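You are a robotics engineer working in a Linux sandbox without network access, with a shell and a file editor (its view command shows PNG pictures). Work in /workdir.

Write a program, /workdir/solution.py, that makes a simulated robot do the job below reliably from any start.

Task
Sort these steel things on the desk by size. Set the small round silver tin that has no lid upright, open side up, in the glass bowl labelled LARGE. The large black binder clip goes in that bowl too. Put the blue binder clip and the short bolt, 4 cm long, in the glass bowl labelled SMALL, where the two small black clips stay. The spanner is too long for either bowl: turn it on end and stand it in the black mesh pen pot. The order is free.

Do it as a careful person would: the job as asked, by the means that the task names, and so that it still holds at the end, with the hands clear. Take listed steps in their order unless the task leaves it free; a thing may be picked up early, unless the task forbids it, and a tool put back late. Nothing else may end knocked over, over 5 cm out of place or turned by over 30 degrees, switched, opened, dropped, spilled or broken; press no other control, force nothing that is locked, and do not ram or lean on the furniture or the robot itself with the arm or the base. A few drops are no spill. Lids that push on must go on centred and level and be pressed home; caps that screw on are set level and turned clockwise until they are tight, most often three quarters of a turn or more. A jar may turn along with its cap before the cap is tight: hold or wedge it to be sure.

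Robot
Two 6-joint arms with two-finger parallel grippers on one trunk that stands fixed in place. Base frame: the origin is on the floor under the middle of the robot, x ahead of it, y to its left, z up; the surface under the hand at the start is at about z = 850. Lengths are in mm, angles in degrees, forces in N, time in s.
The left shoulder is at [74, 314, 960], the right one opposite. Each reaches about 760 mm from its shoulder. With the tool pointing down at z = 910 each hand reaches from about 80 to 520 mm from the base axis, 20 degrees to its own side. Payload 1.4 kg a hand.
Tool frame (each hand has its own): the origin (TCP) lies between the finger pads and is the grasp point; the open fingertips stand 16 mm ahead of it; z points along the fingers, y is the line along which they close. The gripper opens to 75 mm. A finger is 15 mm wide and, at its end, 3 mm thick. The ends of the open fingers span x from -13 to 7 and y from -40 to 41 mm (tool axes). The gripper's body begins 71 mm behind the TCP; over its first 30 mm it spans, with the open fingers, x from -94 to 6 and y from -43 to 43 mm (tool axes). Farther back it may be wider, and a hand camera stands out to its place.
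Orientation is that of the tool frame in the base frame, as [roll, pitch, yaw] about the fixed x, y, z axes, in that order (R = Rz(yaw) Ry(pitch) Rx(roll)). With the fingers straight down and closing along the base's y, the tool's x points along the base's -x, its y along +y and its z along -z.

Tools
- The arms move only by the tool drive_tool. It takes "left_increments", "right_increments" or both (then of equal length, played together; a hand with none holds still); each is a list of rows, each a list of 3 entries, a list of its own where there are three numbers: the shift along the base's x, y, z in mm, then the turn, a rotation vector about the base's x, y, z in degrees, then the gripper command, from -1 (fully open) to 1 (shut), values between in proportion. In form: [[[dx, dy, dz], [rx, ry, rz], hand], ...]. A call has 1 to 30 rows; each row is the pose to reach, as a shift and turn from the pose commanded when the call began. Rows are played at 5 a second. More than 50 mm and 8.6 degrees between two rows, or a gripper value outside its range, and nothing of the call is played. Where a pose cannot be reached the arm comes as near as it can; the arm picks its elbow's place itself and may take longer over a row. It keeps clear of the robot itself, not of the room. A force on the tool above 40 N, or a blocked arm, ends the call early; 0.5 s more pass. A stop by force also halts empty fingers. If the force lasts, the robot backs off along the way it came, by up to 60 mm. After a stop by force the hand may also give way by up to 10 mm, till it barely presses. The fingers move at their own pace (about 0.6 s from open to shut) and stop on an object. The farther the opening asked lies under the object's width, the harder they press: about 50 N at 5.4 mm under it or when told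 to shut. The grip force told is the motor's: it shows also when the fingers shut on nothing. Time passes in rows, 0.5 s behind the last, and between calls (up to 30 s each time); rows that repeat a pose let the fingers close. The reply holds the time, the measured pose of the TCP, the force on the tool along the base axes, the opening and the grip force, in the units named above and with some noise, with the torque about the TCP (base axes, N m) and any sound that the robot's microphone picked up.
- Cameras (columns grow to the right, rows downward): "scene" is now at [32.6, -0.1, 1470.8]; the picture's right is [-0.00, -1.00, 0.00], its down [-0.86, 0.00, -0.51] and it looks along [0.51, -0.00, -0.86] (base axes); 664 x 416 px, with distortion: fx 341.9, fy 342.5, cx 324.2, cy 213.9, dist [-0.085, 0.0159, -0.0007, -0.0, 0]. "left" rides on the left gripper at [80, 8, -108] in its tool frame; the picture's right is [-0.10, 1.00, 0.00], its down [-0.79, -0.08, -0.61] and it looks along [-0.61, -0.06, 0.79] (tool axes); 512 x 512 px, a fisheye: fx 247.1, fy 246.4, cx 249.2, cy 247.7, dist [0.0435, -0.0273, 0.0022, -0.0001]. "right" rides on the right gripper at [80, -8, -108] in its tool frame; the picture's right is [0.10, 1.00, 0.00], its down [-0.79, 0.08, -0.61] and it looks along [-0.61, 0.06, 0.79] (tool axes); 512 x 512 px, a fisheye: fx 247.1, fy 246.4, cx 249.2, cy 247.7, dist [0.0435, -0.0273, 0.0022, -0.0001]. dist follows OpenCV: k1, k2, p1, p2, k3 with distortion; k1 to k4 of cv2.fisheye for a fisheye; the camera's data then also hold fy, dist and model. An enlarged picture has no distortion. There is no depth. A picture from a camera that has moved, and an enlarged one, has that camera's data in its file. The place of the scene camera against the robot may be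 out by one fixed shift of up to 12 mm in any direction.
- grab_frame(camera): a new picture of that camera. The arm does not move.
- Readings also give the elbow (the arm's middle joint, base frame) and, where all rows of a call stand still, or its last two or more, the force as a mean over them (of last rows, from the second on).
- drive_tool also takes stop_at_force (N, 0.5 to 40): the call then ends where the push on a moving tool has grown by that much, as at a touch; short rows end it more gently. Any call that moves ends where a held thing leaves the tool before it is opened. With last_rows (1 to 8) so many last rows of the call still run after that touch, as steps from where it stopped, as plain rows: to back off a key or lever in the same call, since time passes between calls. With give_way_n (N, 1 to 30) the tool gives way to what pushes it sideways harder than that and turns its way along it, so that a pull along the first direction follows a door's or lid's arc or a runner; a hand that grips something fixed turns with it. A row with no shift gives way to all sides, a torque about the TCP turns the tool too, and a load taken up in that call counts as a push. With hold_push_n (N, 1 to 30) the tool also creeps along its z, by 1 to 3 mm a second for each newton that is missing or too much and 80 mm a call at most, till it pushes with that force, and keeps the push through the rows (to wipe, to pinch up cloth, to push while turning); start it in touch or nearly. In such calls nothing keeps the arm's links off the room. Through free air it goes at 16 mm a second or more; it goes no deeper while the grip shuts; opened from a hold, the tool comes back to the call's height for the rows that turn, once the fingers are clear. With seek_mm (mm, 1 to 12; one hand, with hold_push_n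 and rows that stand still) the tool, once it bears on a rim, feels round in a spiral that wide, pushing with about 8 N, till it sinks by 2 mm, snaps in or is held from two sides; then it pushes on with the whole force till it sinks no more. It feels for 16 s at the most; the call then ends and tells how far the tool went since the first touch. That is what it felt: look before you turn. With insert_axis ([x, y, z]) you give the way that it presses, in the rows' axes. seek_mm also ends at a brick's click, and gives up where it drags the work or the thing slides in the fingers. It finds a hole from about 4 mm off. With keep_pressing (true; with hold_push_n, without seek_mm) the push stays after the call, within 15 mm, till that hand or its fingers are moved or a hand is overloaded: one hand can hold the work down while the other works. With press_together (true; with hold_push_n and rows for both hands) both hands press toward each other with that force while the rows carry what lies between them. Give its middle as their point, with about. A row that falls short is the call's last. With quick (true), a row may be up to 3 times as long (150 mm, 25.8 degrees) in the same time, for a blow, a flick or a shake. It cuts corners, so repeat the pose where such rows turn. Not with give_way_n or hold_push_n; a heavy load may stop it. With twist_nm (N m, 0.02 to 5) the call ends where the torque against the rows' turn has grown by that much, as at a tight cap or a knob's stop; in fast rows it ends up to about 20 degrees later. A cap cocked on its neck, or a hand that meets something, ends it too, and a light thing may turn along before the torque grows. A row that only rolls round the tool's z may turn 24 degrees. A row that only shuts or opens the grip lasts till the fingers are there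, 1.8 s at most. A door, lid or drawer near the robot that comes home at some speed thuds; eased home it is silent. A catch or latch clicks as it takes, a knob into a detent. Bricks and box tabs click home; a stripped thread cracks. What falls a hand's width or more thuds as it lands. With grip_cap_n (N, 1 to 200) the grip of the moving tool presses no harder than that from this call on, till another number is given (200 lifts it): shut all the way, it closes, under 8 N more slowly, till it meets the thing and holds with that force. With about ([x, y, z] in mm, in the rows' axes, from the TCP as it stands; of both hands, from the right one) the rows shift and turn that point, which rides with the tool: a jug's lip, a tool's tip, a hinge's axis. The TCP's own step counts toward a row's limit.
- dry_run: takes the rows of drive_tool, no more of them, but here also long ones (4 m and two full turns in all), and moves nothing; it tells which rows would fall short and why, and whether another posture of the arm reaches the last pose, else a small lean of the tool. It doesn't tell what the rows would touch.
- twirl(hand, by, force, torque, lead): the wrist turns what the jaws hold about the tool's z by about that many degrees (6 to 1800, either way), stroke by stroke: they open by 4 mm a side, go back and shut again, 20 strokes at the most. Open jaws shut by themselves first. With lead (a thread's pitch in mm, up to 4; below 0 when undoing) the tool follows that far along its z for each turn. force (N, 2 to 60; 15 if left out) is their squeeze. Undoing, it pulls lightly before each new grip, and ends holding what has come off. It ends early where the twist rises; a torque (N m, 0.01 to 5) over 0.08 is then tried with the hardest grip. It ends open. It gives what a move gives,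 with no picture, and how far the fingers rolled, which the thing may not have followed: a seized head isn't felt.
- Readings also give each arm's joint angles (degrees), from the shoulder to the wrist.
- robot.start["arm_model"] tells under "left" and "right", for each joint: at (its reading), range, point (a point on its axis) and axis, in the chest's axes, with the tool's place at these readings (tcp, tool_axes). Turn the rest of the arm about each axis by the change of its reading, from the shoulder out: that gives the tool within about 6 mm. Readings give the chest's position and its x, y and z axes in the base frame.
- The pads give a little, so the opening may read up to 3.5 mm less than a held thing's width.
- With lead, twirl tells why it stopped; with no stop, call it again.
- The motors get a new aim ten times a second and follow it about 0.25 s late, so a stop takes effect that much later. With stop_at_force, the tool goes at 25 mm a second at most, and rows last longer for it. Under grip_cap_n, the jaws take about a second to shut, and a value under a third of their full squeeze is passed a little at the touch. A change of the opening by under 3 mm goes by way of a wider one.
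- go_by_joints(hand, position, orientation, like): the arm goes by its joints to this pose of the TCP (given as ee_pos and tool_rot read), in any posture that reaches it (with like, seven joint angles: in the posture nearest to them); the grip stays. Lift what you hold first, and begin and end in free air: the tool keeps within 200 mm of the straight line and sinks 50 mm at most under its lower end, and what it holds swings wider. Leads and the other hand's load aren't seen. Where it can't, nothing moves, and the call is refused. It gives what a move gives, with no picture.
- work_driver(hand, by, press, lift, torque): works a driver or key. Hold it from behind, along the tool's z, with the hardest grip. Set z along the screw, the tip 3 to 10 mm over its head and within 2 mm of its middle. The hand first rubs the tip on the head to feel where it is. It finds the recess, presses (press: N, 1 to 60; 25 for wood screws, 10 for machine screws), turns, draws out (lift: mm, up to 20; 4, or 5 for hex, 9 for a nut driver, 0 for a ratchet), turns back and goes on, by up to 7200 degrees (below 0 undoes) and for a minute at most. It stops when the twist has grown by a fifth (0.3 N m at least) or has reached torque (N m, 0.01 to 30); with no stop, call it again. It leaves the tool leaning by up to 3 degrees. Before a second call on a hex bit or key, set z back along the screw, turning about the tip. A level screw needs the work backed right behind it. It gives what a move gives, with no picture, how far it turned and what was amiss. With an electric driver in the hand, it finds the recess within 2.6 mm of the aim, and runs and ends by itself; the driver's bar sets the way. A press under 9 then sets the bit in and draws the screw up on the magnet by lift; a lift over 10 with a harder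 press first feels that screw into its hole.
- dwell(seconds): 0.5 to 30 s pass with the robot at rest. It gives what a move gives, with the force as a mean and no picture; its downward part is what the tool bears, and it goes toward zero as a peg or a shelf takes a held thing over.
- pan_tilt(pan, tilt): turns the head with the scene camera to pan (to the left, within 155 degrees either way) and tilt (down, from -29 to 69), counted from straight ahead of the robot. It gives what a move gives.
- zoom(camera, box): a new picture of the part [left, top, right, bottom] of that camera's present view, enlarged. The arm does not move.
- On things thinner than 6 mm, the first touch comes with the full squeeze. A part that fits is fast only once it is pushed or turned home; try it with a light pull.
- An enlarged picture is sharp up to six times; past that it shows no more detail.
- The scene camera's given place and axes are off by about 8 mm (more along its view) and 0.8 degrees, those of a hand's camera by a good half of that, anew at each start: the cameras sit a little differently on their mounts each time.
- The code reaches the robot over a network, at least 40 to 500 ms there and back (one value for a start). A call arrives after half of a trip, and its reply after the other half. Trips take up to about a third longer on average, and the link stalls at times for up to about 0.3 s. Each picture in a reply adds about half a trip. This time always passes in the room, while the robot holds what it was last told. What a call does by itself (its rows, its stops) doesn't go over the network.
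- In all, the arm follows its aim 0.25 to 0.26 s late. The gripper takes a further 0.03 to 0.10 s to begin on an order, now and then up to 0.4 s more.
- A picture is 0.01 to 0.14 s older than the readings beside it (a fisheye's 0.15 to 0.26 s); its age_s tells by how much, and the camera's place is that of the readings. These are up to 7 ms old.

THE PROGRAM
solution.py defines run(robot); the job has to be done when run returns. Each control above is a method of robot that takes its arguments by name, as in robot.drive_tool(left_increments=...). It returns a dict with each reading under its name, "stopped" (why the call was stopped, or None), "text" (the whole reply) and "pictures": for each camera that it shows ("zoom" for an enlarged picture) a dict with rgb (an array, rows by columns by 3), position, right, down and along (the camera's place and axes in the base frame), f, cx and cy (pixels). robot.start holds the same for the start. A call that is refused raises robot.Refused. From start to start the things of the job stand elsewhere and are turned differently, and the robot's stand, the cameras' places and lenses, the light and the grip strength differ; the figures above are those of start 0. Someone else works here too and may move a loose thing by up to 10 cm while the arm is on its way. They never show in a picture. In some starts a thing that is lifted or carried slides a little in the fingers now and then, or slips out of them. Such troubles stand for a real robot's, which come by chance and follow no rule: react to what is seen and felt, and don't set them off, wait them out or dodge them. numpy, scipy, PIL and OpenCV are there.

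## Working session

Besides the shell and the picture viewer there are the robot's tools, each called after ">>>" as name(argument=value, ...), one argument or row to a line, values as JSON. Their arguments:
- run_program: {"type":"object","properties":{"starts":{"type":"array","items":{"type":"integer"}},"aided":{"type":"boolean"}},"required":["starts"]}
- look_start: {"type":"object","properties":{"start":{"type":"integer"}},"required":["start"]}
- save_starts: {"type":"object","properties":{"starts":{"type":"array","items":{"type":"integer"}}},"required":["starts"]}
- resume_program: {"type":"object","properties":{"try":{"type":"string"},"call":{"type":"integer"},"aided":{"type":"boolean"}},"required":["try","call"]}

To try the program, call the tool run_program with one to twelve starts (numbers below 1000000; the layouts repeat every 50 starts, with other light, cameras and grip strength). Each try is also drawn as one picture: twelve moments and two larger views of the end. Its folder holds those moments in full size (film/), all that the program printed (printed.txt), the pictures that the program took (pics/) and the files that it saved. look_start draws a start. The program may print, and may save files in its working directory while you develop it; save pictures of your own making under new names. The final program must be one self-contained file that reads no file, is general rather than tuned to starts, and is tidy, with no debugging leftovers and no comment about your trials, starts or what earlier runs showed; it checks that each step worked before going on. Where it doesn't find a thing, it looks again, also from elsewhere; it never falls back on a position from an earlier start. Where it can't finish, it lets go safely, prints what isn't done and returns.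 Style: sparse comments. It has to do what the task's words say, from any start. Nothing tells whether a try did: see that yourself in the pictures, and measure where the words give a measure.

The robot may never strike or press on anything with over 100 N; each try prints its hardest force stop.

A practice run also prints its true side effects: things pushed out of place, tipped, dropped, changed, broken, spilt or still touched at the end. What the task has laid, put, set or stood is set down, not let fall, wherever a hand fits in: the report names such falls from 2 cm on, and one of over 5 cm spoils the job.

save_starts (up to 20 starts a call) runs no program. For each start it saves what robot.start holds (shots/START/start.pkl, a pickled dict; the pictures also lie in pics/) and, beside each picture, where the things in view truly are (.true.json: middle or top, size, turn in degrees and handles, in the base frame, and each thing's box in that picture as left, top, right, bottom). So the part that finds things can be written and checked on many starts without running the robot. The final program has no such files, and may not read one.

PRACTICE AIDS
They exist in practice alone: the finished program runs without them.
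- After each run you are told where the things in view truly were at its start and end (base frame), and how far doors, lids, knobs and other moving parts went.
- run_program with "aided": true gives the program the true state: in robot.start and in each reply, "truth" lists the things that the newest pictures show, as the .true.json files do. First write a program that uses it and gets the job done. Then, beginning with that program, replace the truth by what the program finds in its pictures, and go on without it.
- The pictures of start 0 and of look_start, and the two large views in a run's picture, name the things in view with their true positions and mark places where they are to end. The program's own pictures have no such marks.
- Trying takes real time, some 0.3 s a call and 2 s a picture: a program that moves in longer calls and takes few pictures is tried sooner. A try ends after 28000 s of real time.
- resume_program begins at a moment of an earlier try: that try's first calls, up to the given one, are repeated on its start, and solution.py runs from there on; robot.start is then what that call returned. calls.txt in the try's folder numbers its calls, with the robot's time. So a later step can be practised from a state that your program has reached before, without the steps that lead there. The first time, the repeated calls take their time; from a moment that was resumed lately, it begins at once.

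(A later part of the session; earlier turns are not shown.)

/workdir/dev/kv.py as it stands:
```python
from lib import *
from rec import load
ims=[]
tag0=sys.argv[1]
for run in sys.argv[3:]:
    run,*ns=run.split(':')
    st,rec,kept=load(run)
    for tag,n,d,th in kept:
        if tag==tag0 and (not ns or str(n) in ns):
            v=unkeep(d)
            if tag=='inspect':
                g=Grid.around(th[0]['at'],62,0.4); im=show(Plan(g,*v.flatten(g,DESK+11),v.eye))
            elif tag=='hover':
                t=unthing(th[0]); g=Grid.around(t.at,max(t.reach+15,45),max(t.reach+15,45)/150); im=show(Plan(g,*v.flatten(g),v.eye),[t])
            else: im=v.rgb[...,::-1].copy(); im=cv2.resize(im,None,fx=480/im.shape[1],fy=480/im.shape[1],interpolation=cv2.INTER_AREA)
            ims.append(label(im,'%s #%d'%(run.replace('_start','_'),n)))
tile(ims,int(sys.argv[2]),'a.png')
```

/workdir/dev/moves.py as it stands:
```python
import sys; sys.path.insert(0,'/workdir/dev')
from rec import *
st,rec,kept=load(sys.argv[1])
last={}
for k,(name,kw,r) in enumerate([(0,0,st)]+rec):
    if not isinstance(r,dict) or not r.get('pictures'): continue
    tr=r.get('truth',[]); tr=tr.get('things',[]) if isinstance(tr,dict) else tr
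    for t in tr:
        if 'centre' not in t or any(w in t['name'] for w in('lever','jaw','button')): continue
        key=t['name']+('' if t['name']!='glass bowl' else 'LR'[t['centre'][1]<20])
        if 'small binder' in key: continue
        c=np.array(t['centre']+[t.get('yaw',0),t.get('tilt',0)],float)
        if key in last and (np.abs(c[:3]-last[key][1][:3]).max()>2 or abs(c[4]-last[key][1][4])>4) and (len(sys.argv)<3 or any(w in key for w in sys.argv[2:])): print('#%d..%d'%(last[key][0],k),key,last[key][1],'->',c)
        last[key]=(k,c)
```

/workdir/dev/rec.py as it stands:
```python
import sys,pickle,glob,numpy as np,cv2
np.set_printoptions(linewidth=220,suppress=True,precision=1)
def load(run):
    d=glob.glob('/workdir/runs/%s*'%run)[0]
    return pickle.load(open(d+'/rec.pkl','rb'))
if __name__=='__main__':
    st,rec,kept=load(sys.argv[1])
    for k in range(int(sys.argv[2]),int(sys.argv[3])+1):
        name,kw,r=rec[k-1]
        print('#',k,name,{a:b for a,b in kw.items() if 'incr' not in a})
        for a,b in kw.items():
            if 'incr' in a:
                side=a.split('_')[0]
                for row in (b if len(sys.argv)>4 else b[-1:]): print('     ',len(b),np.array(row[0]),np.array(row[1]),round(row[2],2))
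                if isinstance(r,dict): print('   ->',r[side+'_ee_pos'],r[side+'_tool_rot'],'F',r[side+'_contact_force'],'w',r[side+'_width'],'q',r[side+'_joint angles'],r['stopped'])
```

>>> run_program(
  starts=[5,7,8,9,10,11,12],
  aided=true,
)

```text
start 5: the program ran to its end; ended at 492 s after 366 calls; force stops 0; side effects: none; picture: runs/009_start5/film.png
truly, at the start (base frame, mm): silver disc tin middle [459.0, 295.0, 859.0], turned 178.0 degrees; LARGE bowl top [534.0, 82.0, 856.0], turned -86.0 degrees; large binder clip middle [423.0, 163.0, 857.0], turned -135.0 degrees; glass bowl middle [534.0, 82.0, 878.0], turned -86.0 degrees; blue binder clip middle [476.0, -283.0, 854.0], turned 21.0 degrees; glass bowl middle [524.0, -163.0, 878.0], turned -125.0 degrees; small bolt middle [396.0, -222.0, 856.0], turned -79.0 degrees; spanner middle [398.0, -6.0, 854.0], turned -98.0 degrees; pen pot middle [560.0, -30.0, 899.0], turned -90.0 degrees; blue binder clip jaw middle [476.0, -282.0, 856.0], turned to -0.0 degrees (shut 0.0, open 38.0); blue binder clip lever middle [470.0, -267.0, 855.0], turned to -0.0 degrees (shut 0.0, open 160.0); blue binder clip lever middle [470.0, -267.0, 852.0], turned to -0.0 degrees (shut 0.0, open 160.0); small binder clip jaw middle [532.0, -186.0, 867.0], turned to -0.0 degrees (shut 0.0, open 38.0); kitchen scale tare button middle [664.0, 445.0, 869.0], slid to -0.0 (shut 0.0, open 2.0); pick-up magnet middle [640.0, 370.0, 872.0], turned -90.0 degrees; foam screen wiper middle [680.0, -520.0, 865.0]
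truly, at the end (base frame, mm): silver disc tin middle [543.0, 77.0, 865.0], turned -179.0 degrees; LARGE bowl top [535.0, 86.0, 856.0], turned -89.0 degrees; large binder clip middle [529.0, 103.0, 867.0], turned -143.0 degrees; glass bowl middle [535.0, 86.0, 878.0], turned -89.0 degrees; blue binder clip middle [533.0, -135.0, 862.0], turned -28.0 degrees; glass bowl middle [529.0, -155.0, 878.0], turned -120.0 degrees; small bolt middle [513.0, -155.0, 861.0], turned -115.0 degrees; spanner middle [575.0, -20.0, 926.0], turned -156.0 degrees; pen pot middle [560.0, -30.0, 899.0], turned -90.0 degrees; usb stick middle [650.0, -600.0, 854.0], turned -65.0 degrees; pick-up magnet middle [640.0, 370.0, 872.0], turned -90.0 degrees; foam screen wiper middle [680.0, -520.0, 865.0]; kitchen scale tare button middle [664.0, 445.0, 869.0], slid to -0.0 (shut 0.0, open 2.0); small binder clip lever middle [537.0, -166.0, 865.0], turned to -0.0 degrees (shut 0.0, open 160.0)
truly, parts that move: blue binder clip jaw turns from 0 (shut) to 38 (open) degrees: -0 at the start, -0 to -0 on the way, -0 at the end; blue binder clip lever turns from 0 (shut) to 160 (open) degrees: -0 at the start, -0 to -0 on the way, -0 at the end; blue binder clip lever turns from 0 (shut) to 160 (open) degrees: -0 at the start, -0 to -0 on the way, -0 at the end; small binder clip jaw turns from 0 (shut) to 38 (open) degrees: -0 at the start, -0 to -0 on the way, -0 at the end; kitchen scale tare button slides from 0 (shut) to 2 (open) mm: -0 at the start, -0 to -0 on the way, -0 at the end; large binder clip jaw turns from 0 (shut) to 38 (open) degrees: -0 at the start, -0 to -0 on the way, -0 at the end; large binder clip lever turns from 0 (shut) to 160 (open) degrees: -0 at the start, -0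 to -0 on the way, -0 at the end; large binder clip lever turns from 0 (shut) to 160 (open) degrees: -0 at the start, -0 to -0 on the way, -0 at the end

start 7: the program ran to its end; ended at 788 s after 526 calls; force stops 0; side effects: none; picture: runs/009_start7/film.png
truly, at the start (base frame, mm): silver disc tin middle [448.0, 458.0, 859.0], turned 94.0 degrees; LARGE bowl top [570.0, 242.0, 856.0], turned -1.0 degrees; large binder clip middle [370.0, 229.0, 857.0], turned -85.0 degrees; glass bowl middle [570.0, 242.0, 878.0], turned -1.0 degrees; blue binder clip middle [442.0, -310.0, 854.0], turned -25.0 degrees; glass bowl middle [519.0, -60.0, 878.0], turned 157.0 degrees; small bolt middle [413.0, -23.0, 856.0], turned -17.0 degrees; spanner middle [385.0, 101.0, 854.0], turned -96.0 degrees; pen pot middle [495.0, 102.0, 899.0], turned -17.0 degrees; blue binder clip jaw middle [443.0, -309.0, 856.0], turned to -0.0 degrees (shut 0.0, open 38.0); blue binder clip lever middle [450.0, -294.0, 855.0], turned to -0.0 degrees (shut 0.0, open 160.0); blue binder clip lever middle [450.0, -294.0, 852.0], turned to -0.0 degrees (shut 0.0, open 160.0); foam screen wiper middle [680.0, -420.0, 865.0]; usb stick middle [650.0, -500.0, 854.0], turned -65.0 degrees; large binder clip jaw middle [371.0, 229.0, 860.0], turned to -0.0 degrees (shut 0.0, open 38.0); large binder clip lever middle [398.0, 231.0, 857.0], turned to -0.0 degrees (shut 0.0, open 160.0)
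truly, at the end (base frame, mm): silver disc tin middle [580.0, 249.0, 865.0], turned 88.0 degrees; LARGE bowl top [570.0, 242.0, 856.0], turned -1.0 degrees; large binder clip middle [563.0, 224.0, 867.0], turned -23.0 degrees; glass bowl middle [570.0, 242.0, 878.0], turned -1.0 degrees; glass bowl middle [521.0, -60.0, 878.0], turned 160.0 degrees; small bolt middle [535.0, -77.0, 862.0], turned 35.0 degrees; spanner middle [502.0, 85.0, 927.0], turned -67.0 degrees; pen pot middle [495.0, 102.0, 899.0], turned -17.0 degrees; pick-up magnet middle [640.0, 470.0, 872.0], turned -90.0 degrees; usb stick middle [650.0, -500.0, 854.0], turned -65.0 degrees; kitchen scale tare button middle [664.0, 545.0, 869.0], slid to -0.0 (shut 0.0, open 2.0); large binder clip lever middle [571.0, 242.0, 888.0], turned to -0.0 degrees (shut 0.0, open 160.0); large binder clip lever middle [572.0, 245.0, 884.0], turned to 0.0 degrees (shut 0.0, open 160.0); large binder clip jaw middle [562.0, 222.0, 871.0], turned to -0.0 degrees (shut 0.0, open 38.0); foam screen wiper middle [680.0, -420.0, 865.0]
truly, parts that move: blue binder clip jaw turns from 0 (shut) to 38 (open) degrees: -0 at the start, -0 to -0 on the way, -0 at the end; blue binder clip lever turns from 0 (shut) to 160 (open) degrees: -0 at the start, -0 to -0 on the way, -0 at the end; blue binder clip lever turns from 0 (shut) to 160 (open) degrees: -0 at the start, -0 to -0 on the way, -0 at the end; large binder clip jaw turns from 0 (shut) to 38 (open) degrees: -0 at the start, -0 to -0 on the way, -0 at the end; large binder clip lever turns from 0 (shut) to 160 (open) degrees: -0 at the start, -0 to -0 on the way, -0 at the end; large binder clip lever turns from 0 (shut) to 160 (open) degrees: -0 at the start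, -0 to -0 on the way, -0 at the end; large binder clip lever turns from 0 (shut) to 160 (open) degrees: -0 at the start, -0 to -0 on the way, -0 at the end; small binder clip jaw turns from 0 (shut) to 38 (open) degrees: -0 at the start, -0 to -0 on the way, -0 at the end
Looking again: the large clip was not seen in its place.
Looking again: the rim of a bowl is not where it was.
Looking again: the bolt was not seen in its place.
Not done: the large clip has not been seen in its place.

start 8: the program ran to its end; ended at 582 s after 360 calls; force stops 0; side effects: none; picture: runs/009_start8/film.png
truly, at the start (base frame, mm): silver disc tin middle [595.0, 430.0, 859.0], turned 136.0 degrees; LARGE bowl top [600.0, 262.0, 856.0], turned -44.0 degrees; large binder clip middle [467.0, 344.0, 857.0], turned 52.0 degrees; glass bowl middle [600.0, 262.0, 878.0], turned -44.0 degrees; blue binder clip middle [565.0, -78.0, 854.0], turned -102.0 degrees; glass bowl middle [643.0, -197.0, 878.0], turned -15.0 degrees; small bolt middle [597.0, -63.0, 856.0], turned 94.0 degrees; spanner middle [443.0, 50.0, 854.0], turned 65.0 degrees; pen pot middle [588.0, 43.0, 899.0], turned 164.0 degrees; blue binder clip jaw middle [565.0, -78.0, 856.0], turned to -0.0 degrees (shut 0.0, open 38.0); blue binder clip lever middle [582.0, -82.0, 855.0], turned to 0.0 degrees (shut 0.0, open 160.0); small binder clip jaw middle [662.0, -182.0, 867.0], turned to -0.0 degrees (shut 0.0, open 38.0); large binder clip lever middle [445.0, 362.0, 857.0], turned to -0.0 degrees (shut 0.0, open 160.0); large binder clip lever middle [445.0, 362.0, 852.0], turned to -0.0 degrees (shut 0.0, open 160.0); large binder clip jaw middle [466.0, 345.0, 860.0], turned to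 -0.0 degrees (shut 0.0, open 38.0); pick-up magnet middle [690.0, 470.0, 872.0], turned -90.0 degrees
truly, at the end (base frame, mm): silver disc tin middle [606.0, 271.0, 865.0], turned 112.0 degrees; glass bowl middle [600.0, 260.0, 878.0], turned -47.0 degrees; glass bowl middle [649.0, -198.0, 878.0], turned -20.0 degrees; small bolt middle [661.0, -216.0, 862.0], turned 32.0 degrees; spanner middle [595.0, 26.0, 927.0], turned -60.0 degrees; pen pot middle [588.0, 43.0, 899.0], turned 163.0 degrees; large binder clip lever middle [606.0, 264.0, 884.0], turned to 0.0 degrees (shut 0.0, open 160.0); large binder clip lever middle [605.0, 261.0, 888.0], turned to 0.0 degrees (shut 0.0, open 160.0); pick-up magnet middle [690.0, 470.0, 872.0], turned -90.0 degrees; large binder clip jaw middle [604.0, 240.0, 871.0], turned to -0.0 degrees (shut 0.0, open 38.0)
truly, parts that move: blue binder clip jaw turns from 0 (shut) to 38 (open) degrees: -0 at the start, -0 to -0 on the way, -0 at the end; blue binder clip lever turns from 0 (shut) to 160 (open) degrees: 0 at the start, 0 to 0 on the way, -0 at the end; small binder clip jaw turns from 0 (shut) to 38 (open) degrees: -0 at the start, -0 to -0 on the way, -0 at the end; large binder clip lever turns from 0 (shut) to 160 (open) degrees: -0 at the start, -0 to -0 on the way, -0 at the end; large binder clip lever turns from 0 (shut) to 160 (open) degrees: -0 at the start, -0 to -0 on the way, -0 at the end; large binder clip jaw turns from 0 (shut) to 38 (open) degrees: -0 at the start, -0 to -0 on the way, -0 at the end; blue binder clip lever turns from 0 (shut) to 160 (open) degrees: 0 at the start, 0 to 0 on the way, 0 at the end; blue binder clip lever turns from 0 (shut) to 160 (open) degrees: -0 at the start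, -0 to -0 on the way, -0 at the end

start 9: the program ran to its end; ended at 566 s after 394 calls; force stops 0; side effects: none; picture: runs/009_start9/film.png
truly, at the start (base frame, mm): silver disc tin middle [411.0, 240.0, 859.0], turned -85.0 degrees; LARGE bowl top [550.0, 155.0, 856.0], turned 141.0 degrees; large binder clip middle [375.0, 22.0, 857.0], turned -114.0 degrees; glass bowl middle [550.0, 155.0, 878.0], turned 141.0 degrees; blue binder clip middle [415.0, -333.0, 854.0], turned -115.0 degrees; glass bowl middle [535.0, -181.0, 878.0], turned 80.0 degrees; small bolt middle [434.0, -174.0, 856.0], turned -140.0 degrees; spanner middle [438.0, -14.0, 854.0], turned -95.0 degrees; pen pot middle [566.0, -49.0, 899.0], turned -179.0 degrees; blue binder clip jaw middle [415.0, -334.0, 856.0], turned to -0.0 degrees (shut 0.0, open 38.0); blue binder clip lever middle [431.0, -341.0, 855.0], turned to -0.0 degrees (shut 0.0, open 160.0); blue binder clip lever middle [430.0, -341.0, 852.0], turned to -0.0 degrees (shut 0.0, open 160.0); large binder clip jaw middle [376.0, 22.0, 860.0], turned to -0.0 degrees (shut 0.0, open 38.0); large binder clip lever middle [401.0, 10.0, 857.0], turned to -0.0 degrees (shut 0.0, open 160.0); large binder clip lever middle [401.0, 10.0, 852.0], turned to -0.0 degrees (shut 0.0, open 160.0); pick-up magnet middle [640.0, 370.0, 872.0], turned -90.0 degrees
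truly, at the end (base frame, mm): silver disc tin middle [553.0, 167.0, 865.0], turned -16.0 degrees; LARGE bowl top [550.0, 155.0, 856.0], turned 141.0 degrees; glass bowl middle [550.0, 155.0, 878.0], turned 141.0 degrees; blue binder clip middle [558.0, -190.0, 863.0], turned -111.0 degrees; glass bowl middle [535.0, -182.0, 878.0], turned 80.0 degrees; small bolt middle [527.0, -200.0, 862.0], turned 156.0 degrees; spanner middle [539.0, -39.0, 939.0], turned -20.0 degrees; pen pot middle [566.0, -49.0, 899.0], turned -179.0 degrees; usb stick middle [650.0, -600.0, 854.0], turned -65.0 degrees; pick-up magnet middle [640.0, 370.0, 872.0], turned -90.0 degrees; foam screen wiper middle [680.0, -520.0, 865.0]; small binder clip jaw middle [518.0, -165.0, 867.0], turned to -0.0 degrees (shut 0.0, open 38.0); small binder clip lever middle [522.0, -169.0, 860.0], turned to -0.0 degrees (shut 0.0, open 160.0); cell tester middle [669.0, 675.0, 862.0], turned -90.0 degrees; small binder clip jaw middle [537.0, -177.0, 862.0], turned to -0.0 degrees (shut 0.0, open 38.0); small binder clip lever middle [533.0, -172.0, 867.0], turned to -0.0 degrees (shut 0.0, open 160.0)
truly, parts that move: blue binder clip jaw turns from 0 (shut) to 38 (open) degrees: -0 at the start, -0 to -0 on the way, -0 at the end; blue binder clip lever turns from 0 (shut) to 160 (open) degrees: -0 at the start, -0 to -0 on the way, -0 at the end; blue binder clip lever turns from 0 (shut) to 160 (open) degrees: -0 at the start, -0 to -0 on the way, -0 at the end; large binder clip jaw turns from 0 (shut) to 38 (open) degrees: -0 at the start, -0 to -0 on the way, -0 at the end; large binder clip lever turns from 0 (shut) to 160 (open) degrees: -0 at the start, -0 to -0 on the way, -0 at the end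; large binder clip lever turns from 0 (shut) to 160 (open) degrees: -0 at the start, -0 to -0 on the way, -0 at the end; kitchen scale tare button slides from 0 (shut) to 2 (open) mm: -0 at the start, -0 to -0 on the way, -0 at the end; small binder clip jaw turns from 0 (shut) to 38 (open) degrees: -0 at the start, -0 to -0 on the way, -0 at the end
Looking again: the grip on the spanner failed.

start 10: the program ran to its end; ended at 538 s after 352 calls; force stops 0; side effects: none; picture: runs/009_start10/film.png
truly, at the start (base frame, mm): silver disc tin middle [471.0, 260.0, 859.0], turned 175.0 degrees; large binder clip middle [422.0, 36.0, 857.0], turned -165.0 degrees; glass bowl middle [621.0, 245.0, 878.0], turned 175.0 degrees; blue binder clip middle [445.0, -384.0, 854.0], turned -141.0 degrees; glass bowl middle [580.0, -247.0, 878.0], turned 97.0 degrees; small bolt middle [441.0, -292.0, 856.0], turned 106.0 degrees; spanner middle [460.0, -135.0, 854.0], turned 89.0 degrees; pen pot middle [539.0, 65.0, 899.0], turned 88.0 degrees; blue binder clip jaw middle [445.0, -385.0, 856.0], turned to -0.0 degrees (shut 0.0, open 38.0); blue binder clip lever middle [455.0, -398.0, 855.0], turned to -0.0 degrees (shut 0.0, open 160.0); small binder clip jaw middle [580.0, -242.0, 862.0], turned to -0.0 degrees (shut 0.0, open 38.0); large binder clip jaw middle [422.0, 35.0, 860.0], turned to -0.0 degrees (shut 0.0, open 38.0); large binder clip lever middle [429.0, 9.0, 857.0], turned to -0.0 degrees (shut 0.0, open 160.0); large binder clip lever middle [429.0, 9.0, 852.0], turned to -0.0 degrees (shut 0.0, open 160.0); pick-up magnet middle [690.0, 370.0, 872.0], turned -90.0 degrees; foam screen wiper middle [730.0, -520.0, 865.0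]
truly, at the end (base frame, mm): silver disc tin middle [631.0, 242.0, 865.0], turned -180.0 degrees; LARGE bowl top [620.0, 248.0, 856.0], turned -180.0 degrees; glass bowl middle [620.0, 248.0, 878.0], turned -180.0 degrees; glass bowl middle [582.0, -250.0, 878.0], turned 94.0 degrees; small bolt middle [581.0, -255.0, 860.0], turned 154.0 degrees; spanner middle [512.0, 9.0, 926.0], turned -156.0 degrees; pen pot middle [496.0, 0.0, 899.0], turned 89.0 degrees; large binder clip jaw middle [604.0, 262.0, 871.0], turned to -0.0 degrees (shut 0.0, open 38.0); large binder clip lever middle [623.0, 251.0, 888.0], turned to -0.0 degrees (shut 0.0, open 160.0); large binder clip lever middle [626.0, 249.0, 884.0], turned to 0.0 degrees (shut 0.0, open 160.0); blue binder clip jaw middle [595.0, -242.0, 863.0], turned to -0.0 degrees (shut 0.0, open 38.0)
truly, parts that move: blue binder clip jaw turns from 0 (shut) to 38 (open) degrees: -0 at the start, -0 to -0 on the way, -0 at the end; blue binder clip lever turns from 0 (shut) to 160 (open) degrees: -0 at the start, -0 to -0 on the way, -0 at the end; small binder clip jaw turns from 0 (shut) to 38 (open) degrees: -0 at the start, -0 to -0 on the way, -0 at the end; large binder clip jaw turns from 0 (shut) to 38 (open) degrees: -0 at the start, -0 to -0 on the way, -0 at the end; large binder clip lever turns from 0 (shut) to 160 (open) degrees: -0 at the start, -0 to -0 on the way, -0 at the end; large binder clip lever turns from 0 (shut) to 160 (open) degrees: -0 at the start, -0 to -0 on the way, -0 at the end; blue binder clip lever turns from 0 (shut) to 160 (open) degrees: -0 at the start, -0 to -0 on the way, -0 at the end; blue binder clip lever turns from 0 (shut) to 160 (open) degrees: -0 at the start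, -0 to -0 on the way, -0 at the end

start 11: the program ran to its end; ended at 508 s after 374 calls; force stops 0; side effects: none; picture: runs/009_start11/film.png
truly, at the start (base frame, mm): silver disc tin middle [528.0, 247.0, 859.0], turned 15.0 degrees; LARGE bowl top [577.0, 115.0, 856.0], turned 117.0 degrees; large binder clip middle [427.0, 240.0, 857.0], turned -67.0 degrees; glass bowl middle [577.0, 115.0, 878.0], turned 117.0 degrees; glass bowl middle [538.0, -176.0, 878.0], turned 71.0 degrees; small bolt middle [518.0, -78.0, 856.0], turned 171.0 degrees; spanner middle [455.0, 38.0, 854.0], turned 93.0 degrees; pen pot middle [600.0, -17.0, 899.0], turned -102.0 degrees; large binder clip jaw middle [428.0, 240.0, 860.0], turned to -0.0 degrees (shut 0.0, open 38.0); large binder clip lever middle [453.0, 251.0, 857.0], turned to -0.0 degrees (shut 0.0, open 160.0); large binder clip lever middle [453.0, 251.0, 852.0], turned to -0.0 degrees (shut 0.0, open 160.0); small binder clip jaw middle [541.0, -172.0, 862.0], turned to -0.0 degrees (shut 0.0, open 38.0); blue binder clip jaw middle [609.0, -270.0, 856.0], turned to -0.0 degrees (shut 0.0, open 38.0); pick-up magnet middle [690.0, 370.0, 872.0], turned -90.0 degrees; kitchen scale tare button middle [714.0, 445.0, 869.0], slid to -0.0 (shut 0.0, open 2.0); foam screen wiper middle [730.0, -520.0, 865.0]
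truly, at the end (base frame, mm): silver disc tin middle [584.0, 106.0, 865.0], turned -93.0 degrees; LARGE bowl top [577.0, 115.0, 856.0], turned 117.0 degrees; large binder clip middle [578.0, 135.0, 867.0], turned -173.0 degrees; glass bowl middle [577.0, 115.0, 878.0], turned 117.0 degrees; glass bowl middle [538.0, -176.0, 878.0], turned 71.0 degrees; small bolt middle [555.0, -173.0, 862.0], turned 107.0 degrees; spanner middle [594.0, -34.0, 926.0], turned 79.0 degrees; pen pot middle [600.0, -17.0, 899.0], turned -103.0 degrees; blue binder clip jaw middle [540.0, -192.0, 862.0], turned to -0.0 degrees (shut 0.0, open 38.0); pick-up magnet middle [690.0, 370.0, 872.0], turned -90.0 degrees
truly, parts that move: large binder clip jaw turns from 0 (shut) to 38 (open) degrees: -0 at the start, -0 to -0 on the way, -0 at the end; large binder clip lever turns from 0 (shut) to 160 (open) degrees: -0 at the start, -0 to -0 on the way, -0 at the end; large binder clip lever turns from 0 (shut) to 160 (open) degrees: -0 at the start, -0 to -0 on the way, -0 at the end; small binder clip jaw turns from 0 (shut) to 38 (open) degrees: -0 at the start, -0 to -0 on the way, -0 at the end; blue binder clip jaw turns from 0 (shut) to 38 (open) degrees: -0 at the start, -0 to -0 on the way, -0 at the end; kitchen scale tare button slides from 0 (shut) to 2 (open) mm: -0 at the start, -0 to -0 on the way, -0 at the end; small binder clip lever turns from 0 (shut) to 160 (open) degrees: -0 at the start, -0 to -0 on the way, -0 at the end; small binder clip jaw turns from 0 (shut) to 38 (open) degrees: -0 at the start, -0 to -0 on the way, -0 at the end
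Looking again: the grip on the spanner failed.

start 12: the program ran to its end; ended at 601 s after 387 calls; force stops 0; side effects: none; picture: runs/009_start12/film.png
truly, at the start (base frame, mm): silver disc tin middle [444.0, 324.0, 859.0], turned 157.0 degrees; LARGE bowl top [576.0, 231.0, 856.0], turned 14.0 degrees; large binder clip middle [451.0, 229.0, 857.0], turned -146.0 degrees; glass bowl middle [576.0, 231.0, 878.0], turned 14.0 degrees; blue binder clip middle [561.0, -345.0, 854.0], turned -45.0 degrees; glass bowl middle [659.0, -263.0, 878.0], turned 125.0 degrees; small bolt middle [497.0, -256.0, 856.0], turned -166.0 degrees; spanner middle [418.0, 40.0, 854.0], turned 92.0 degrees; pen pot middle [515.0, 23.0, 899.0], turned 71.0 degrees; large binder clip jaw middle [452.0, 228.0, 860.0], turned to -0.0 degrees (shut 0.0, open 38.0); large binder clip lever middle [467.0, 205.0, 852.0], turned to -0.0 degrees (shut 0.0, open 160.0); blue binder clip jaw middle [561.0, -345.0, 856.0], turned to -0.0 degrees (shut 0.0, open 38.0); blue binder clip lever middle [573.0, -333.0, 855.0], turned to -0.0 degrees (shut 0.0, open 160.0); blue binder clip lever middle [573.0, -333.0, 852.0], turned to -0.0 degrees (shut 0.0, open 160.0); foam screen wiper middle [730.0, -470.0, 865.0]; usb stick middle [700.0, -550.0, 854.0], turned -65.0 degrees
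truly, at the end (base frame, mm): silver disc tin middle [583.0, 221.0, 865.0], turned -158.0 degrees; LARGE bowl top [576.0, 231.0, 856.0], turned 14.0 degrees; glass bowl middle [576.0, 231.0, 878.0], turned 14.0 degrees; glass bowl middle [661.0, -266.0, 878.0], turned 127.0 degrees; spanner middle [509.0, 7.0, 926.0], turned 71.0 degrees; pen pot middle [515.0, 23.0, 899.0], turned 72.0 degrees; large binder clip jaw middle [574.0, 252.0, 871.0], turned to -0.0 degrees (shut 0.0, open 38.0); usb stick middle [700.0, -550.0, 854.0], turned -65.0 degrees; pick-up magnet middle [690.0, 420.0, 872.0], turned -90.0 degrees
truly, parts that move: large binder clip jaw turns from 0 (shut) to 38 (open) degrees: -0 at the start, -0 to -0 on the way, -0 at the end; large binder clip lever turns from 0 (shut) to 160 (open) degrees: -0 at the start, -0 to -0 on the way, 0 at the end; blue binder clip jaw turns from 0 (shut) to 38 (open) degrees: -0 at the start, -0 to -0 on the way, -0 at the end; blue binder clip lever turns from 0 (shut) to 160 (open) degrees: -0 at the start, -0 to -0 on the way, -0 at the end; blue binder clip lever turns from 0 (shut) to 160 (open) degrees: -0 at the start, -0 to -0 on the way, 0 at the end; large binder clip lever turns from 0 (shut) to 160 (open) degrees: -0 at the start, -0 to -0 on the way, -0 at the end; large binder clip lever turns from 0 (shut) to 160 (open) degrees: -0 at the start, -0 to -0 on the way, -0 at the end; kitchen scale tare button slides from 0 (shut) to 2 (open) mm: -0 at the start, -0 to -0 on the way, -0 at the end
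Looking again: the tin is not where it was.
```

```bash
cd /workdir; cat > dev/lg.sh <<'EOF'
#!/bin/bash
grep -v -e refit -e '   lower' -e 'search' -e ' rest' -e ' near ' -e ' look ' -e ' vessel ' -e ' tips' runs/$1/dev.txt | sed "s/np.float64//g; s/'//g"
EOF
chmod +x dev/lg.sh; dev/lg.sh 009_start7; python3 dev/moves.py 009_start7 | head -30
```

```text
#22  survey {left: [579.0, 237.0], right: [527.0, -65.0], pot: [502.0, 96.0]} {tin: ([456.0, 452.0], 0, 0.68), large clip: ([379.0, 224.0], 4, 0.81), blue clip: ([450.0, -313.0], 65, 0.63), spanner: ([392.0, 97.0], -96, 0.63), bolt: ([421.0, -26.0], -16, 0.5)}
#45    rim left [ 0.1 -0.6] 0.97 1.0
#45    inspect left {tin: 0.09, large clip: 0.0, blue clip: 0.0, bolt: 0.0} [0.2 0.2 0. ]
#67    rim right [-0.3  0.3] 1.0 1.0
#67    inspect right {tin: 0.13, large clip: 347.25, blue clip: 0.0, bolt: 219.75} [0.2 0.2 0. ]
#74  survey {left: [579.0, 237.0], right: [527.0, -65.0], pot: [502.0, 96.0]} {tin: ([456.0, 452.0], 0, 0.68), large clip: ([378.0, 224.0], 4, 0.82), blue clip: ([450.0, -313.0], 65, 0.63), spanner: ([392.0, 97.0], -96, 0.63), bolt: ([421.0, -26.0], -16, 0.49)}
#74  pick tin left c1 ypr(-0 24 0) o68 -> c7 ypr(-0 24 0) o46 gap9 [ 3.1 25.  25.  10.5  0. ]
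#82    seen [-0.5  2. ] 0.0 0.61 1.0
#90    down -0.0 [-1.3 -0.8 -0. ] [-0.2  0.4 -0. ]
#91    width 39.6
#100    rim left [ 0.6 -1. ] 1.0 0.74
#112    set c7 ypr(-0 24 0) o46 gap9 [ 3.1 25.  25.  10.5  0. ] 0.2 [-0.5  1.1  0.2] [0.1 0.1 0.1] 39.6
#122    rim left [-0.  -0.6] 0.98 1.0
#122    inspect left {tin: 0.67, large clip: 362.5, blue clip: 0.0, bolt: 323.0} [8.  3.  6.5]
#129  survey {left: [579.0, 237.0], right: [527.0, -65.0], pot: [502.0, 96.0]} {large clip: ([379.0, 224.0], 4, 0.81), blue clip: ([450.0, -313.0], 65, 0.63), spanner: ([392.0, 97.0], -96, 0.63), bolt: ([421.0, -26.0], -16, 0.49)}
#129  pick large clip left c6 ypr(4 -0 0) o52 -> c47 ypr(60 -0 -10) o38 gap6 [ 16.   -0.5   1.5  -9.9 -24. ]
#137    seen [0. 0.] 0.0 0.78 1.0
#149    down 1.8 [-0.4 -0.3  1.8] [-0.2 -0.3 -0.1]
#150    width 31.6
#159    rim left [-0.6 -0.3] 1.0 0.5
#164    set c47 ypr(60 -0 -10) o38 gap6 [ 16.   -0.5   1.5  -9.9 -24. ] 0.4 [-0.7  0.3  0.4] [-0.2  0.6  0.1] 31.6
#174    rim left [ 0.2 -0.5] 0.98 1.0
#174    inspect left {tin: 0.36, large clip: 251.25, blue clip: 0.0, bolt: 790.25} [0.2 0.2 0. ]
#174 !! Looking again: the large clip was not seen in its place.
#186  survey {left: [579.0, 237.0], right: [527.0, -65.0], pot: [502.0, 96.0]} {blue clip: ([450.0, -313.0], 65, 0.63), spanner: ([392.0, 97.0], -96, 0.63), bolt: ([421.0, -26.0], -16, 0.49)}
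#189    rim left [ 0.1 -0.5] 0.97 1.0
#189    inspect left {tin: 0.36, large clip: 226.5, blue clip: 0.0, bolt: 835.5} [0.2 0.2 0. ]
#228  survey {left: [579.0, 237.0], right: [527.0, -65.0], pot: [502.0, 96.0]} {blue clip: ([450.0, -313.0], 65, 0.63), spanner: ([392.0, 97.0], -96, 0.63), bolt: ([421.0, -26.0], -16, 0.5)}
#228  pick blue clip right c3 ypr(65 -10 0) o47 -> c10 ypr(20 32 -0) o25 gap9 [ 3.2 11.  11.  20.3  8.4]
#236    seen [ 0.  -0.5] 0.0 0.64 1.0
#248    down 0.4 [0.  0.2 0.4] [-0.2  0.   0.1]
#249    width 18.6
#258    rim right [0.8 0.2] 0.81 0.87
#268    set c10 ypr(20 32 -0) o25 gap9 [ 3.2 11.  11.  20.3  8.4] -0.7 [-0.3  0.1 -0.7] [ 0.1 -0.   0. ] 18.6
#278    rim right [-0.7  0.3] 1.0 1.0
#278    inspect right {tin: 0.08, large clip: 346.0, blue clip: 170.75, bolt: 279.0} [0.2 0.2 0. ]
#285  survey {left: [579.0, 237.0], right: [528.0, -64.0], pot: [502.0, 96.0]} {spanner: ([392.0, 97.0], -96, 0.63), bolt: ([420.0, -26.0], -16, 0.5)}
#285  pick bolt right c1 ypr(-16 24 -0) o35 -> c21 ypr(20 32 -20) o13 gap7 [  1.7   7.6   7.6  18.4 -18.4]
#290 !! Looking again: the rim of a bowl is not where it was.
#303  survey {left: [579.0, 237.0], right: [528.0, -64.0], pot: [502.0, 96.0]} {spanner: ([392.0, 97.0], -96, 0.63), bolt: ([421.0, -26.0], -16, 0.49)}
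#303  pick bolt right c1 ypr(-16 24 -0) o35 -> c21 ypr(20 32 -20) o13 gap7 [  1.7   7.6   7.6  18.4 -18.4]
#311    seen [ 1.5 -1.5] 0.0 0.51 1.0
#323    down 0.9 [-0.7 -0.2  0.9] [ 0.1 -0.2 -0. ]
#324    width 5.6
#333    rim right [0.9 0.6] 0.8 0.88
#344    set c21 ypr(20 32 -20) o13 gap7 [  1.7   7.6   7.6  18.4 -18.4] 0.1 [-0.7  0.1  0.1] [-0.   0.4  0. ] 5.6
#354    rim right [ 0.3 -0.2] 1.0 1.0
#354    inspect right {tin: 0.1, large clip: 347.25, blue clip: 174.75, bolt: 331.25} [0.2 0.2 0. ]
#354 !! Looking again: the bolt was not seen in its place.
#366  survey {left: [579.0, 237.0], right: [529.0, -65.0], pot: [502.0, 96.0]} {spanner: ([392.0, 97.0], -96, 0.63)}
#369    rim right [-0.3  0.2] 1.0 1.0
#369    inspect right {tin: 0.1, large clip: 337.5, blue clip: 170.0, bolt: 367.0} [0.2 0.2 0. ]
#376  survey {left: [579.0, 237.0], right: [529.0, -65.0], pot: [502.0, 96.0]} {spanner: ([392.0, 97.0], -96, 0.63)}
#376  pick spanner left c0 ypr(-96 8 0) o41 -> c0 ypr(-60 87 0) o45 gap20
#385    seen [ 1. -1.] 0.0 0.69 0.99
#396    down 0.3 [-0.   0.6  0.3] [0.1 0.1 0.1]
#397    width 14.0
#407    rim pot [0. 0.] 0.0 0.0
#424    set c0 ypr(-60 87 0) o45 gap20 -0.9 [ 0.1  0.1 -0.9] [-0.1 -0.2 -0.1] 14.0
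#431    pot {spanner: np.int64(1562)}
#437  survey {left: [579.0, 237.0], right: [529.0, -65.0], pot: [502.0, 96.0]} {}
#441    rim left [ 0.  -0.7] 0.97 1.0
#441    inspect left {tin: 0.38, large clip: 257.25, blue clip: 0.0, bolt: 784.25} [0.2 0.2 0. ]
#484  survey {left: [579.0, 237.0], right: [529.0, -65.0], pot: [502.0, 96.0]} {}
#487    rim left [ 0.  -0.9] 0.96 1.0
#487    inspect left {tin: 0.4, large clip: 278.0, blue clip: 0.0, bolt: 766.5} [0.2 0.2 0. ]
#526 !! Not done: the large clip has not been seen in its place.
#526  cpu 109 clock 788.0
#82..96 silver disc tin [448. 458. 859.  94.   0.] -> [582. 245. 978.  94.   2.]
#97..100 silver disc tin [582. 245. 978.  94.   2.] -> [582. 244. 933.  95.   0.]
#100..122 silver disc tin [582. 244. 933.  95.   0.] -> [580. 242. 865.  91.   0.]
#137..155 large binder clip [370. 229. 857. -85.   4.] -> [557. 217. 976. -29.  16.]
#156..159 large binder clip [557. 217. 976. -29.  16.] -> [560. 217. 946. -29.  14.]
#159..174 silver disc tin [580. 242. 865.  91.   0.] -> [580. 249. 865.  88.   0.]
#159..174 large binder clip [560. 217. 946. -29.  14.] -> [563. 224. 867. -23.  41.]
#236..254 blue binder clip [ 442. -310.  854.  -25.    3.] -> [543. -55. 976. -71.  39.]
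#255..258 blue binder clip [543. -55. 976. -71.  39.] -> [544. -51. 937. -71.  38.]
#258..278 blue binder clip [544. -51. 937. -71.  38.] -> [540. -51. 862. -41.  90.]
#311..329 small bolt [413. -23. 856. -17.   0.] -> [531. -73. 975.  21.  15.]
#330..333 small bolt [531. -74. 975.  21.  15.] -> [535. -74. 938.  21.  15.]
#333..354 small bolt [535. -74. 938.  21.  15.] -> [535. -77. 862.  35.   0.]
#385..402 spanner [385. 101. 854. -96.   1.] -> [ 505.   81. 1047.  -57.   77.]
#403..406 spanner [ 505.   81. 1047.  -57.   77.] -> [ 504.   81. 1053.  -59.   78.]
#407..431 spanner [ 504.   81. 1053.  -59.   78.] -> [502.  85. 927. -67.  54.]
```

```bash
cd /workdir; python3 dev/kv.py inspect 5 009_start7
```

```text
(no output)
```

View /workdir/v/a.png

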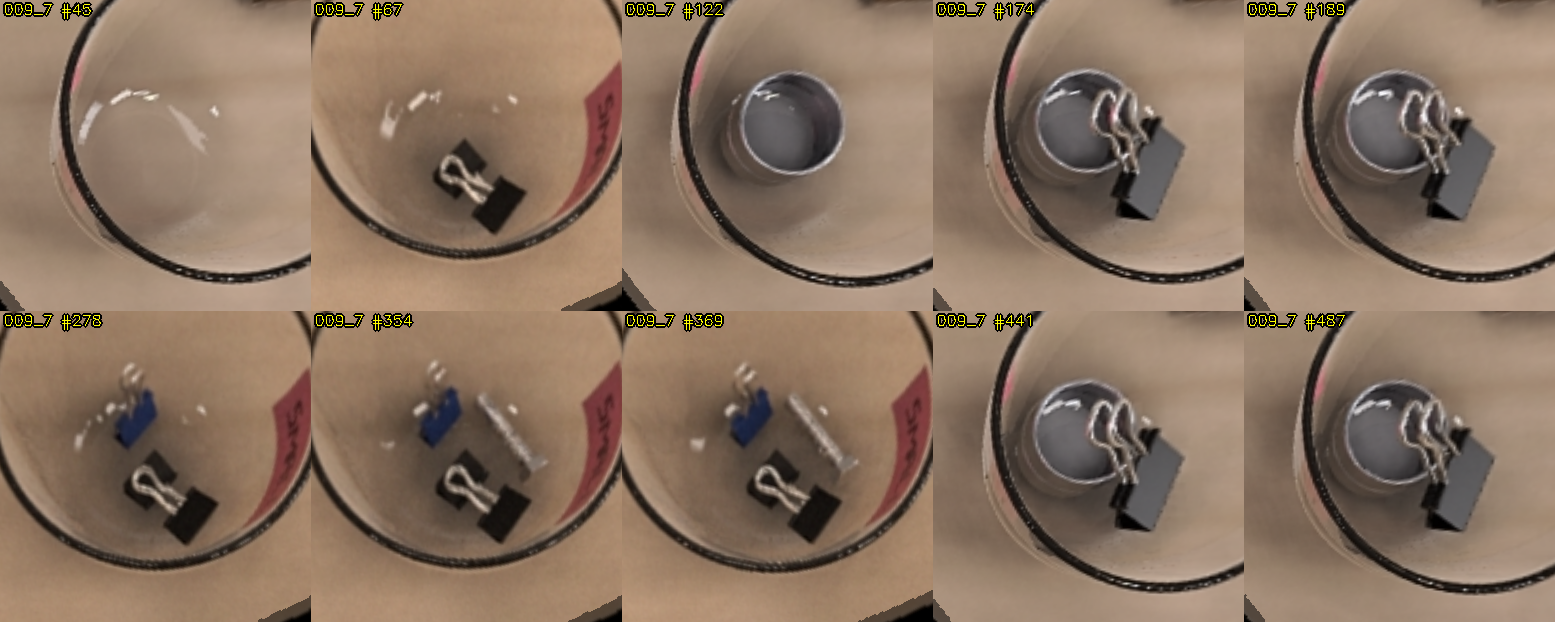

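```bash
cd /workdir; dev/lg.sh 009_start9 | grep -A30 'pick spanner' | head -32; python3 dev/moves.py 009_start9 | tail -8;  dev/lg.sh 009_start11 | grep -A30 'pick spanner' | head -32; python3 dev/moves.py 009_start11 | tail -8; grep -h ' vessel ' runs/009_start7/dev.txt | sed "s/np.float64//g" | grep -e '#290' ; dev/lg.sh 009_start12 | head -16; python3 dev/moves.py 009_start12 | head -4; python3 dev/moves.py 009_start10 | head -4
```

```text
#305  pick spanner right c0 ypr(84 8 0) o41 -> c7 ypr(30 87 0) o45 gap24
#314    seen [1.  0.5] -0.4 0.64 0.99
#325    down 3.9 [-0.6 -1.3  3.9] [ 0.1 -0.1 -0. ]
#326    width 0.0
#327 !! Looking again: the grip on the spanner failed.
#341  survey {left: [538.0, 156.0], right: [521.0, -180.0], pot: [550.0, -48.0]} {spanner: ([422.0, -12.0], -96, 0.61)}
#341  pick spanner left c2 ypr(-96 24 0) o41 -> c11 ypr(80 -67 -5) o45 gap16
#349    seen [ 0.  -5.5] -0.4 0.62 1.0
#360    down 1.6 [-0.4 -0.3  1.6] [-0.2 -0.  -0. ]
#361    width 11.8
#372    rim pot [0. 0.] 0.0 0.0
#389    set c11 ypr(80 -67 -5) o45 gap16 2.4 [0.4 0.1 2.4] [-0.1 -0.4 -0. ] 11.8
#394    pot {spanner: np.int64(504)}
#394  cpu 71 clock 566.1
#193..212 blue binder clip [ 415. -333.  854. -115.    3.] -> [ 553. -192.  971. -110.   37.]
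#213..216 blue binder clip [ 553. -192.  971. -110.   37.] -> [ 558. -190.  937. -110.   38.]
#216..236 blue binder clip [ 558. -190.  937. -110.   38.] -> [ 558. -190.  863. -111.   51.]
#251..268 small bolt [ 434. -174.  856. -140.    0.] -> [ 526. -198.  973.  159.    9.]
#269..272 small bolt [ 526. -198.  973.  159.    9.] -> [ 526. -199.  938.  158.   13.]
#272..297 small bolt [ 526. -199.  938.  158.   13.] -> [ 527. -200.  862.  156.    0.]
#349..367 spanner [438. -14. 854. -96.   1.] -> [ 544.  -45. 1062.  -27.   93.]
#372..394 spanner [ 545.  -44. 1063.  -30.   93.] -> [539. -39. 939. -20.  91.]
#286  pick spanner left c0 ypr(-87 8 0) o41 -> c6 ypr(-40 93 2) o45 gap18
#295    seen [0.  1.5] 0.0 0.67 1.0
#303    down 2.2 [-0.6  0.7  2.2] [-0.1 -0.1  0. ]
#304    width 0.0
#305 !! Looking again: the grip on the spanner failed.
#319  survey {left: [564.0, 115.0], right: [529.0, -176.0], pot: [586.0, -17.0]} {spanner: ([442.0, 37.0], 94, 0.61)}
#319  pick spanner right c7 ypr(94 32 -5) o41 -> c12 ypr(-90 -60 4) o45 gap23
#328    seen [2. 4.] 0.8 0.53 1.0
#342    down 2.0 [ 0.  -0.8  2. ] [ 0.1 -0.2 -0.2]
#343    width 11.8
#354    rim pot [0. 0.] 0.0 0.0
#369    set c11 ypr(-90 -60 4) o45 gap23 -2.5 [ 0.  -0.5 -2.5] [ 0.2 -0.2 -0.1] 11.8
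#374    pot {spanner: np.int64(798)}
#374  cpu 68 clock 507.9
#203..221 blue binder clip [ 549. -197.  941.   52.   16.] -> [ 546. -194.  860.   52.    3.]
#236..253 small bolt [518. -78. 856. 171.   0.] -> [ 563. -174.  977.  107.   28.]
#254..257 small bolt [ 563. -174.  977.  106.   28.] -> [ 565. -175.  936.  106.   28.]
#257..279 blue binder clip [ 546. -194.  860.   52.    3.] -> [ 541. -192.  860.   55.    3.]
#257..279 small bolt [ 565. -175.  936.  106.   28.] -> [ 555. -173.  862.  107.   24.]
#328..349 spanner [455.  38. 854.  93.   1.] -> [ 582.  -25. 1053.   20.   96.]
#350..353 spanner [ 582.  -25. 1053.   20.   96.] -> [ 582.  -25. 1059.   21.   97.]
#354..374 spanner [ 582.  -25. 1059.   21.   97.] -> [594. -34. 926.  79. 125.]
#290    vessel left False [((0.92), (1.0), (0.4))]
#290    vessel right True [((0.28), (0.6), (9.0))]
#13  survey {left: [570.0, 231.0], right: [650.0, -262.0], pot: [506.0, 24.0]} {tin: ([436.0, 323.0], 0, 0.69), large clip: ([444.0, 230.0], -57, 0.76), blue clip: ([551.0, -343.0], 45, 0.69), spanner: ([410.0, 42.0], 91, 0.65), bolt: ([486.0, -254.0], -166, 0.53)}
#35    rim left [ 0.1 -0.4] 0.9 0.99
#35    inspect left {tin: 0.08, large clip: 0.0, blue clip: 0.0, bolt: 91.75} [0.2 0.2 0. ]
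#58    rim right [-0. -0.] 0.83 1.0
#58    inspect right {tin: 0.16, large clip: 201.0, blue clip: 0.0, bolt: 237.25} [0.2 0.2 0. ]
#65  survey {left: [570.0, 231.0], right: [650.0, -262.0], pot: [506.0, 24.0]} {tin: ([436.0, 323.0], 0, 0.69), large clip: ([444.0, 230.0], -57, 0.77), blue clip: ([551.0, -343.0], 45, 0.69), spanner: ([410.0, 42.0], 91, 0.65), bolt: ([486.0, -254.0], -167, 0.52)}
#65  pick tin left c1 ypr(45 24 0) o60 -> c14 ypr(-25 24 0) o46 gap8 [ 3.1 25.  25.   9.1 -5.2]
#73    seen [ 13.5 -14.5] 0.0 0.0 1.0
#73 !! Looking again: the tin is not where it was.
#87  survey {left: [570.0, 231.0], right: [650.0, -262.0], pot: [506.0, 24.0]} {tin: ([528.0, 338.0], 0, 0.65), large clip: ([444.0, 230.0], -57, 0.76), blue clip: ([551.0, -343.0], 45, 0.68), spanner: ([410.0, 42.0], 91, 0.65), bolt: ([486.0, -254.0], -166, 0.52)}
#87  pick tin left c1 ypr(-75 24 0) o60 -> c14 ypr(-35 24 0) o46 gap8 [ 3.1 24.6 24.6  9.1 -5.2]
#96    seen [1.  3.5] 0.0 0.56 1.0
#105    down -1.6 [-0.4  0.3 -1.6] [-0.   0.1  0. ]
#106    width 39.1
#115    rim left [ 0.  -0.6] 1.0 0.8
#127    set c14 ypr(-35 24 0) o46 gap8 [ 3.1 24.6 24.6  9.1 -5.2] -0.6 [-0.1 -0.2 -0.6] [-0. -0.  0.] 39.1
#70..73 silver disc tin [444. 324. 859. 157.   0.] -> [536. 340. 859. 163.   0.]
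#96..111 silver disc tin [536. 340. 859. 163.   0.] -> [ 587.  228.  978. -157.   12.]
#112..115 silver disc tin [ 587.  228.  978. -157.   12.] -> [ 587.  227.  951. -157.    9.]
#115..137 silver disc tin [ 587.  227.  951. -157.    9.] -> [ 584.  226.  865. -159.    0.]
#19..24 pen pot [539.  65. 899.  88.   0.] -> [496.  -1. 899.  89.   0.]
#72..85 silver disc tin [471. 260. 859. 175.   0.] -> [631. 242. 982. 175.   4.]
#86..89 silver disc tin [631. 242. 982. 175.   4.] -> [627. 241. 937. 175.   1.]
#89..112 silver disc tin [627. 241. 937. 175.   1.] -> [632. 240. 865. 175.   0.]
```

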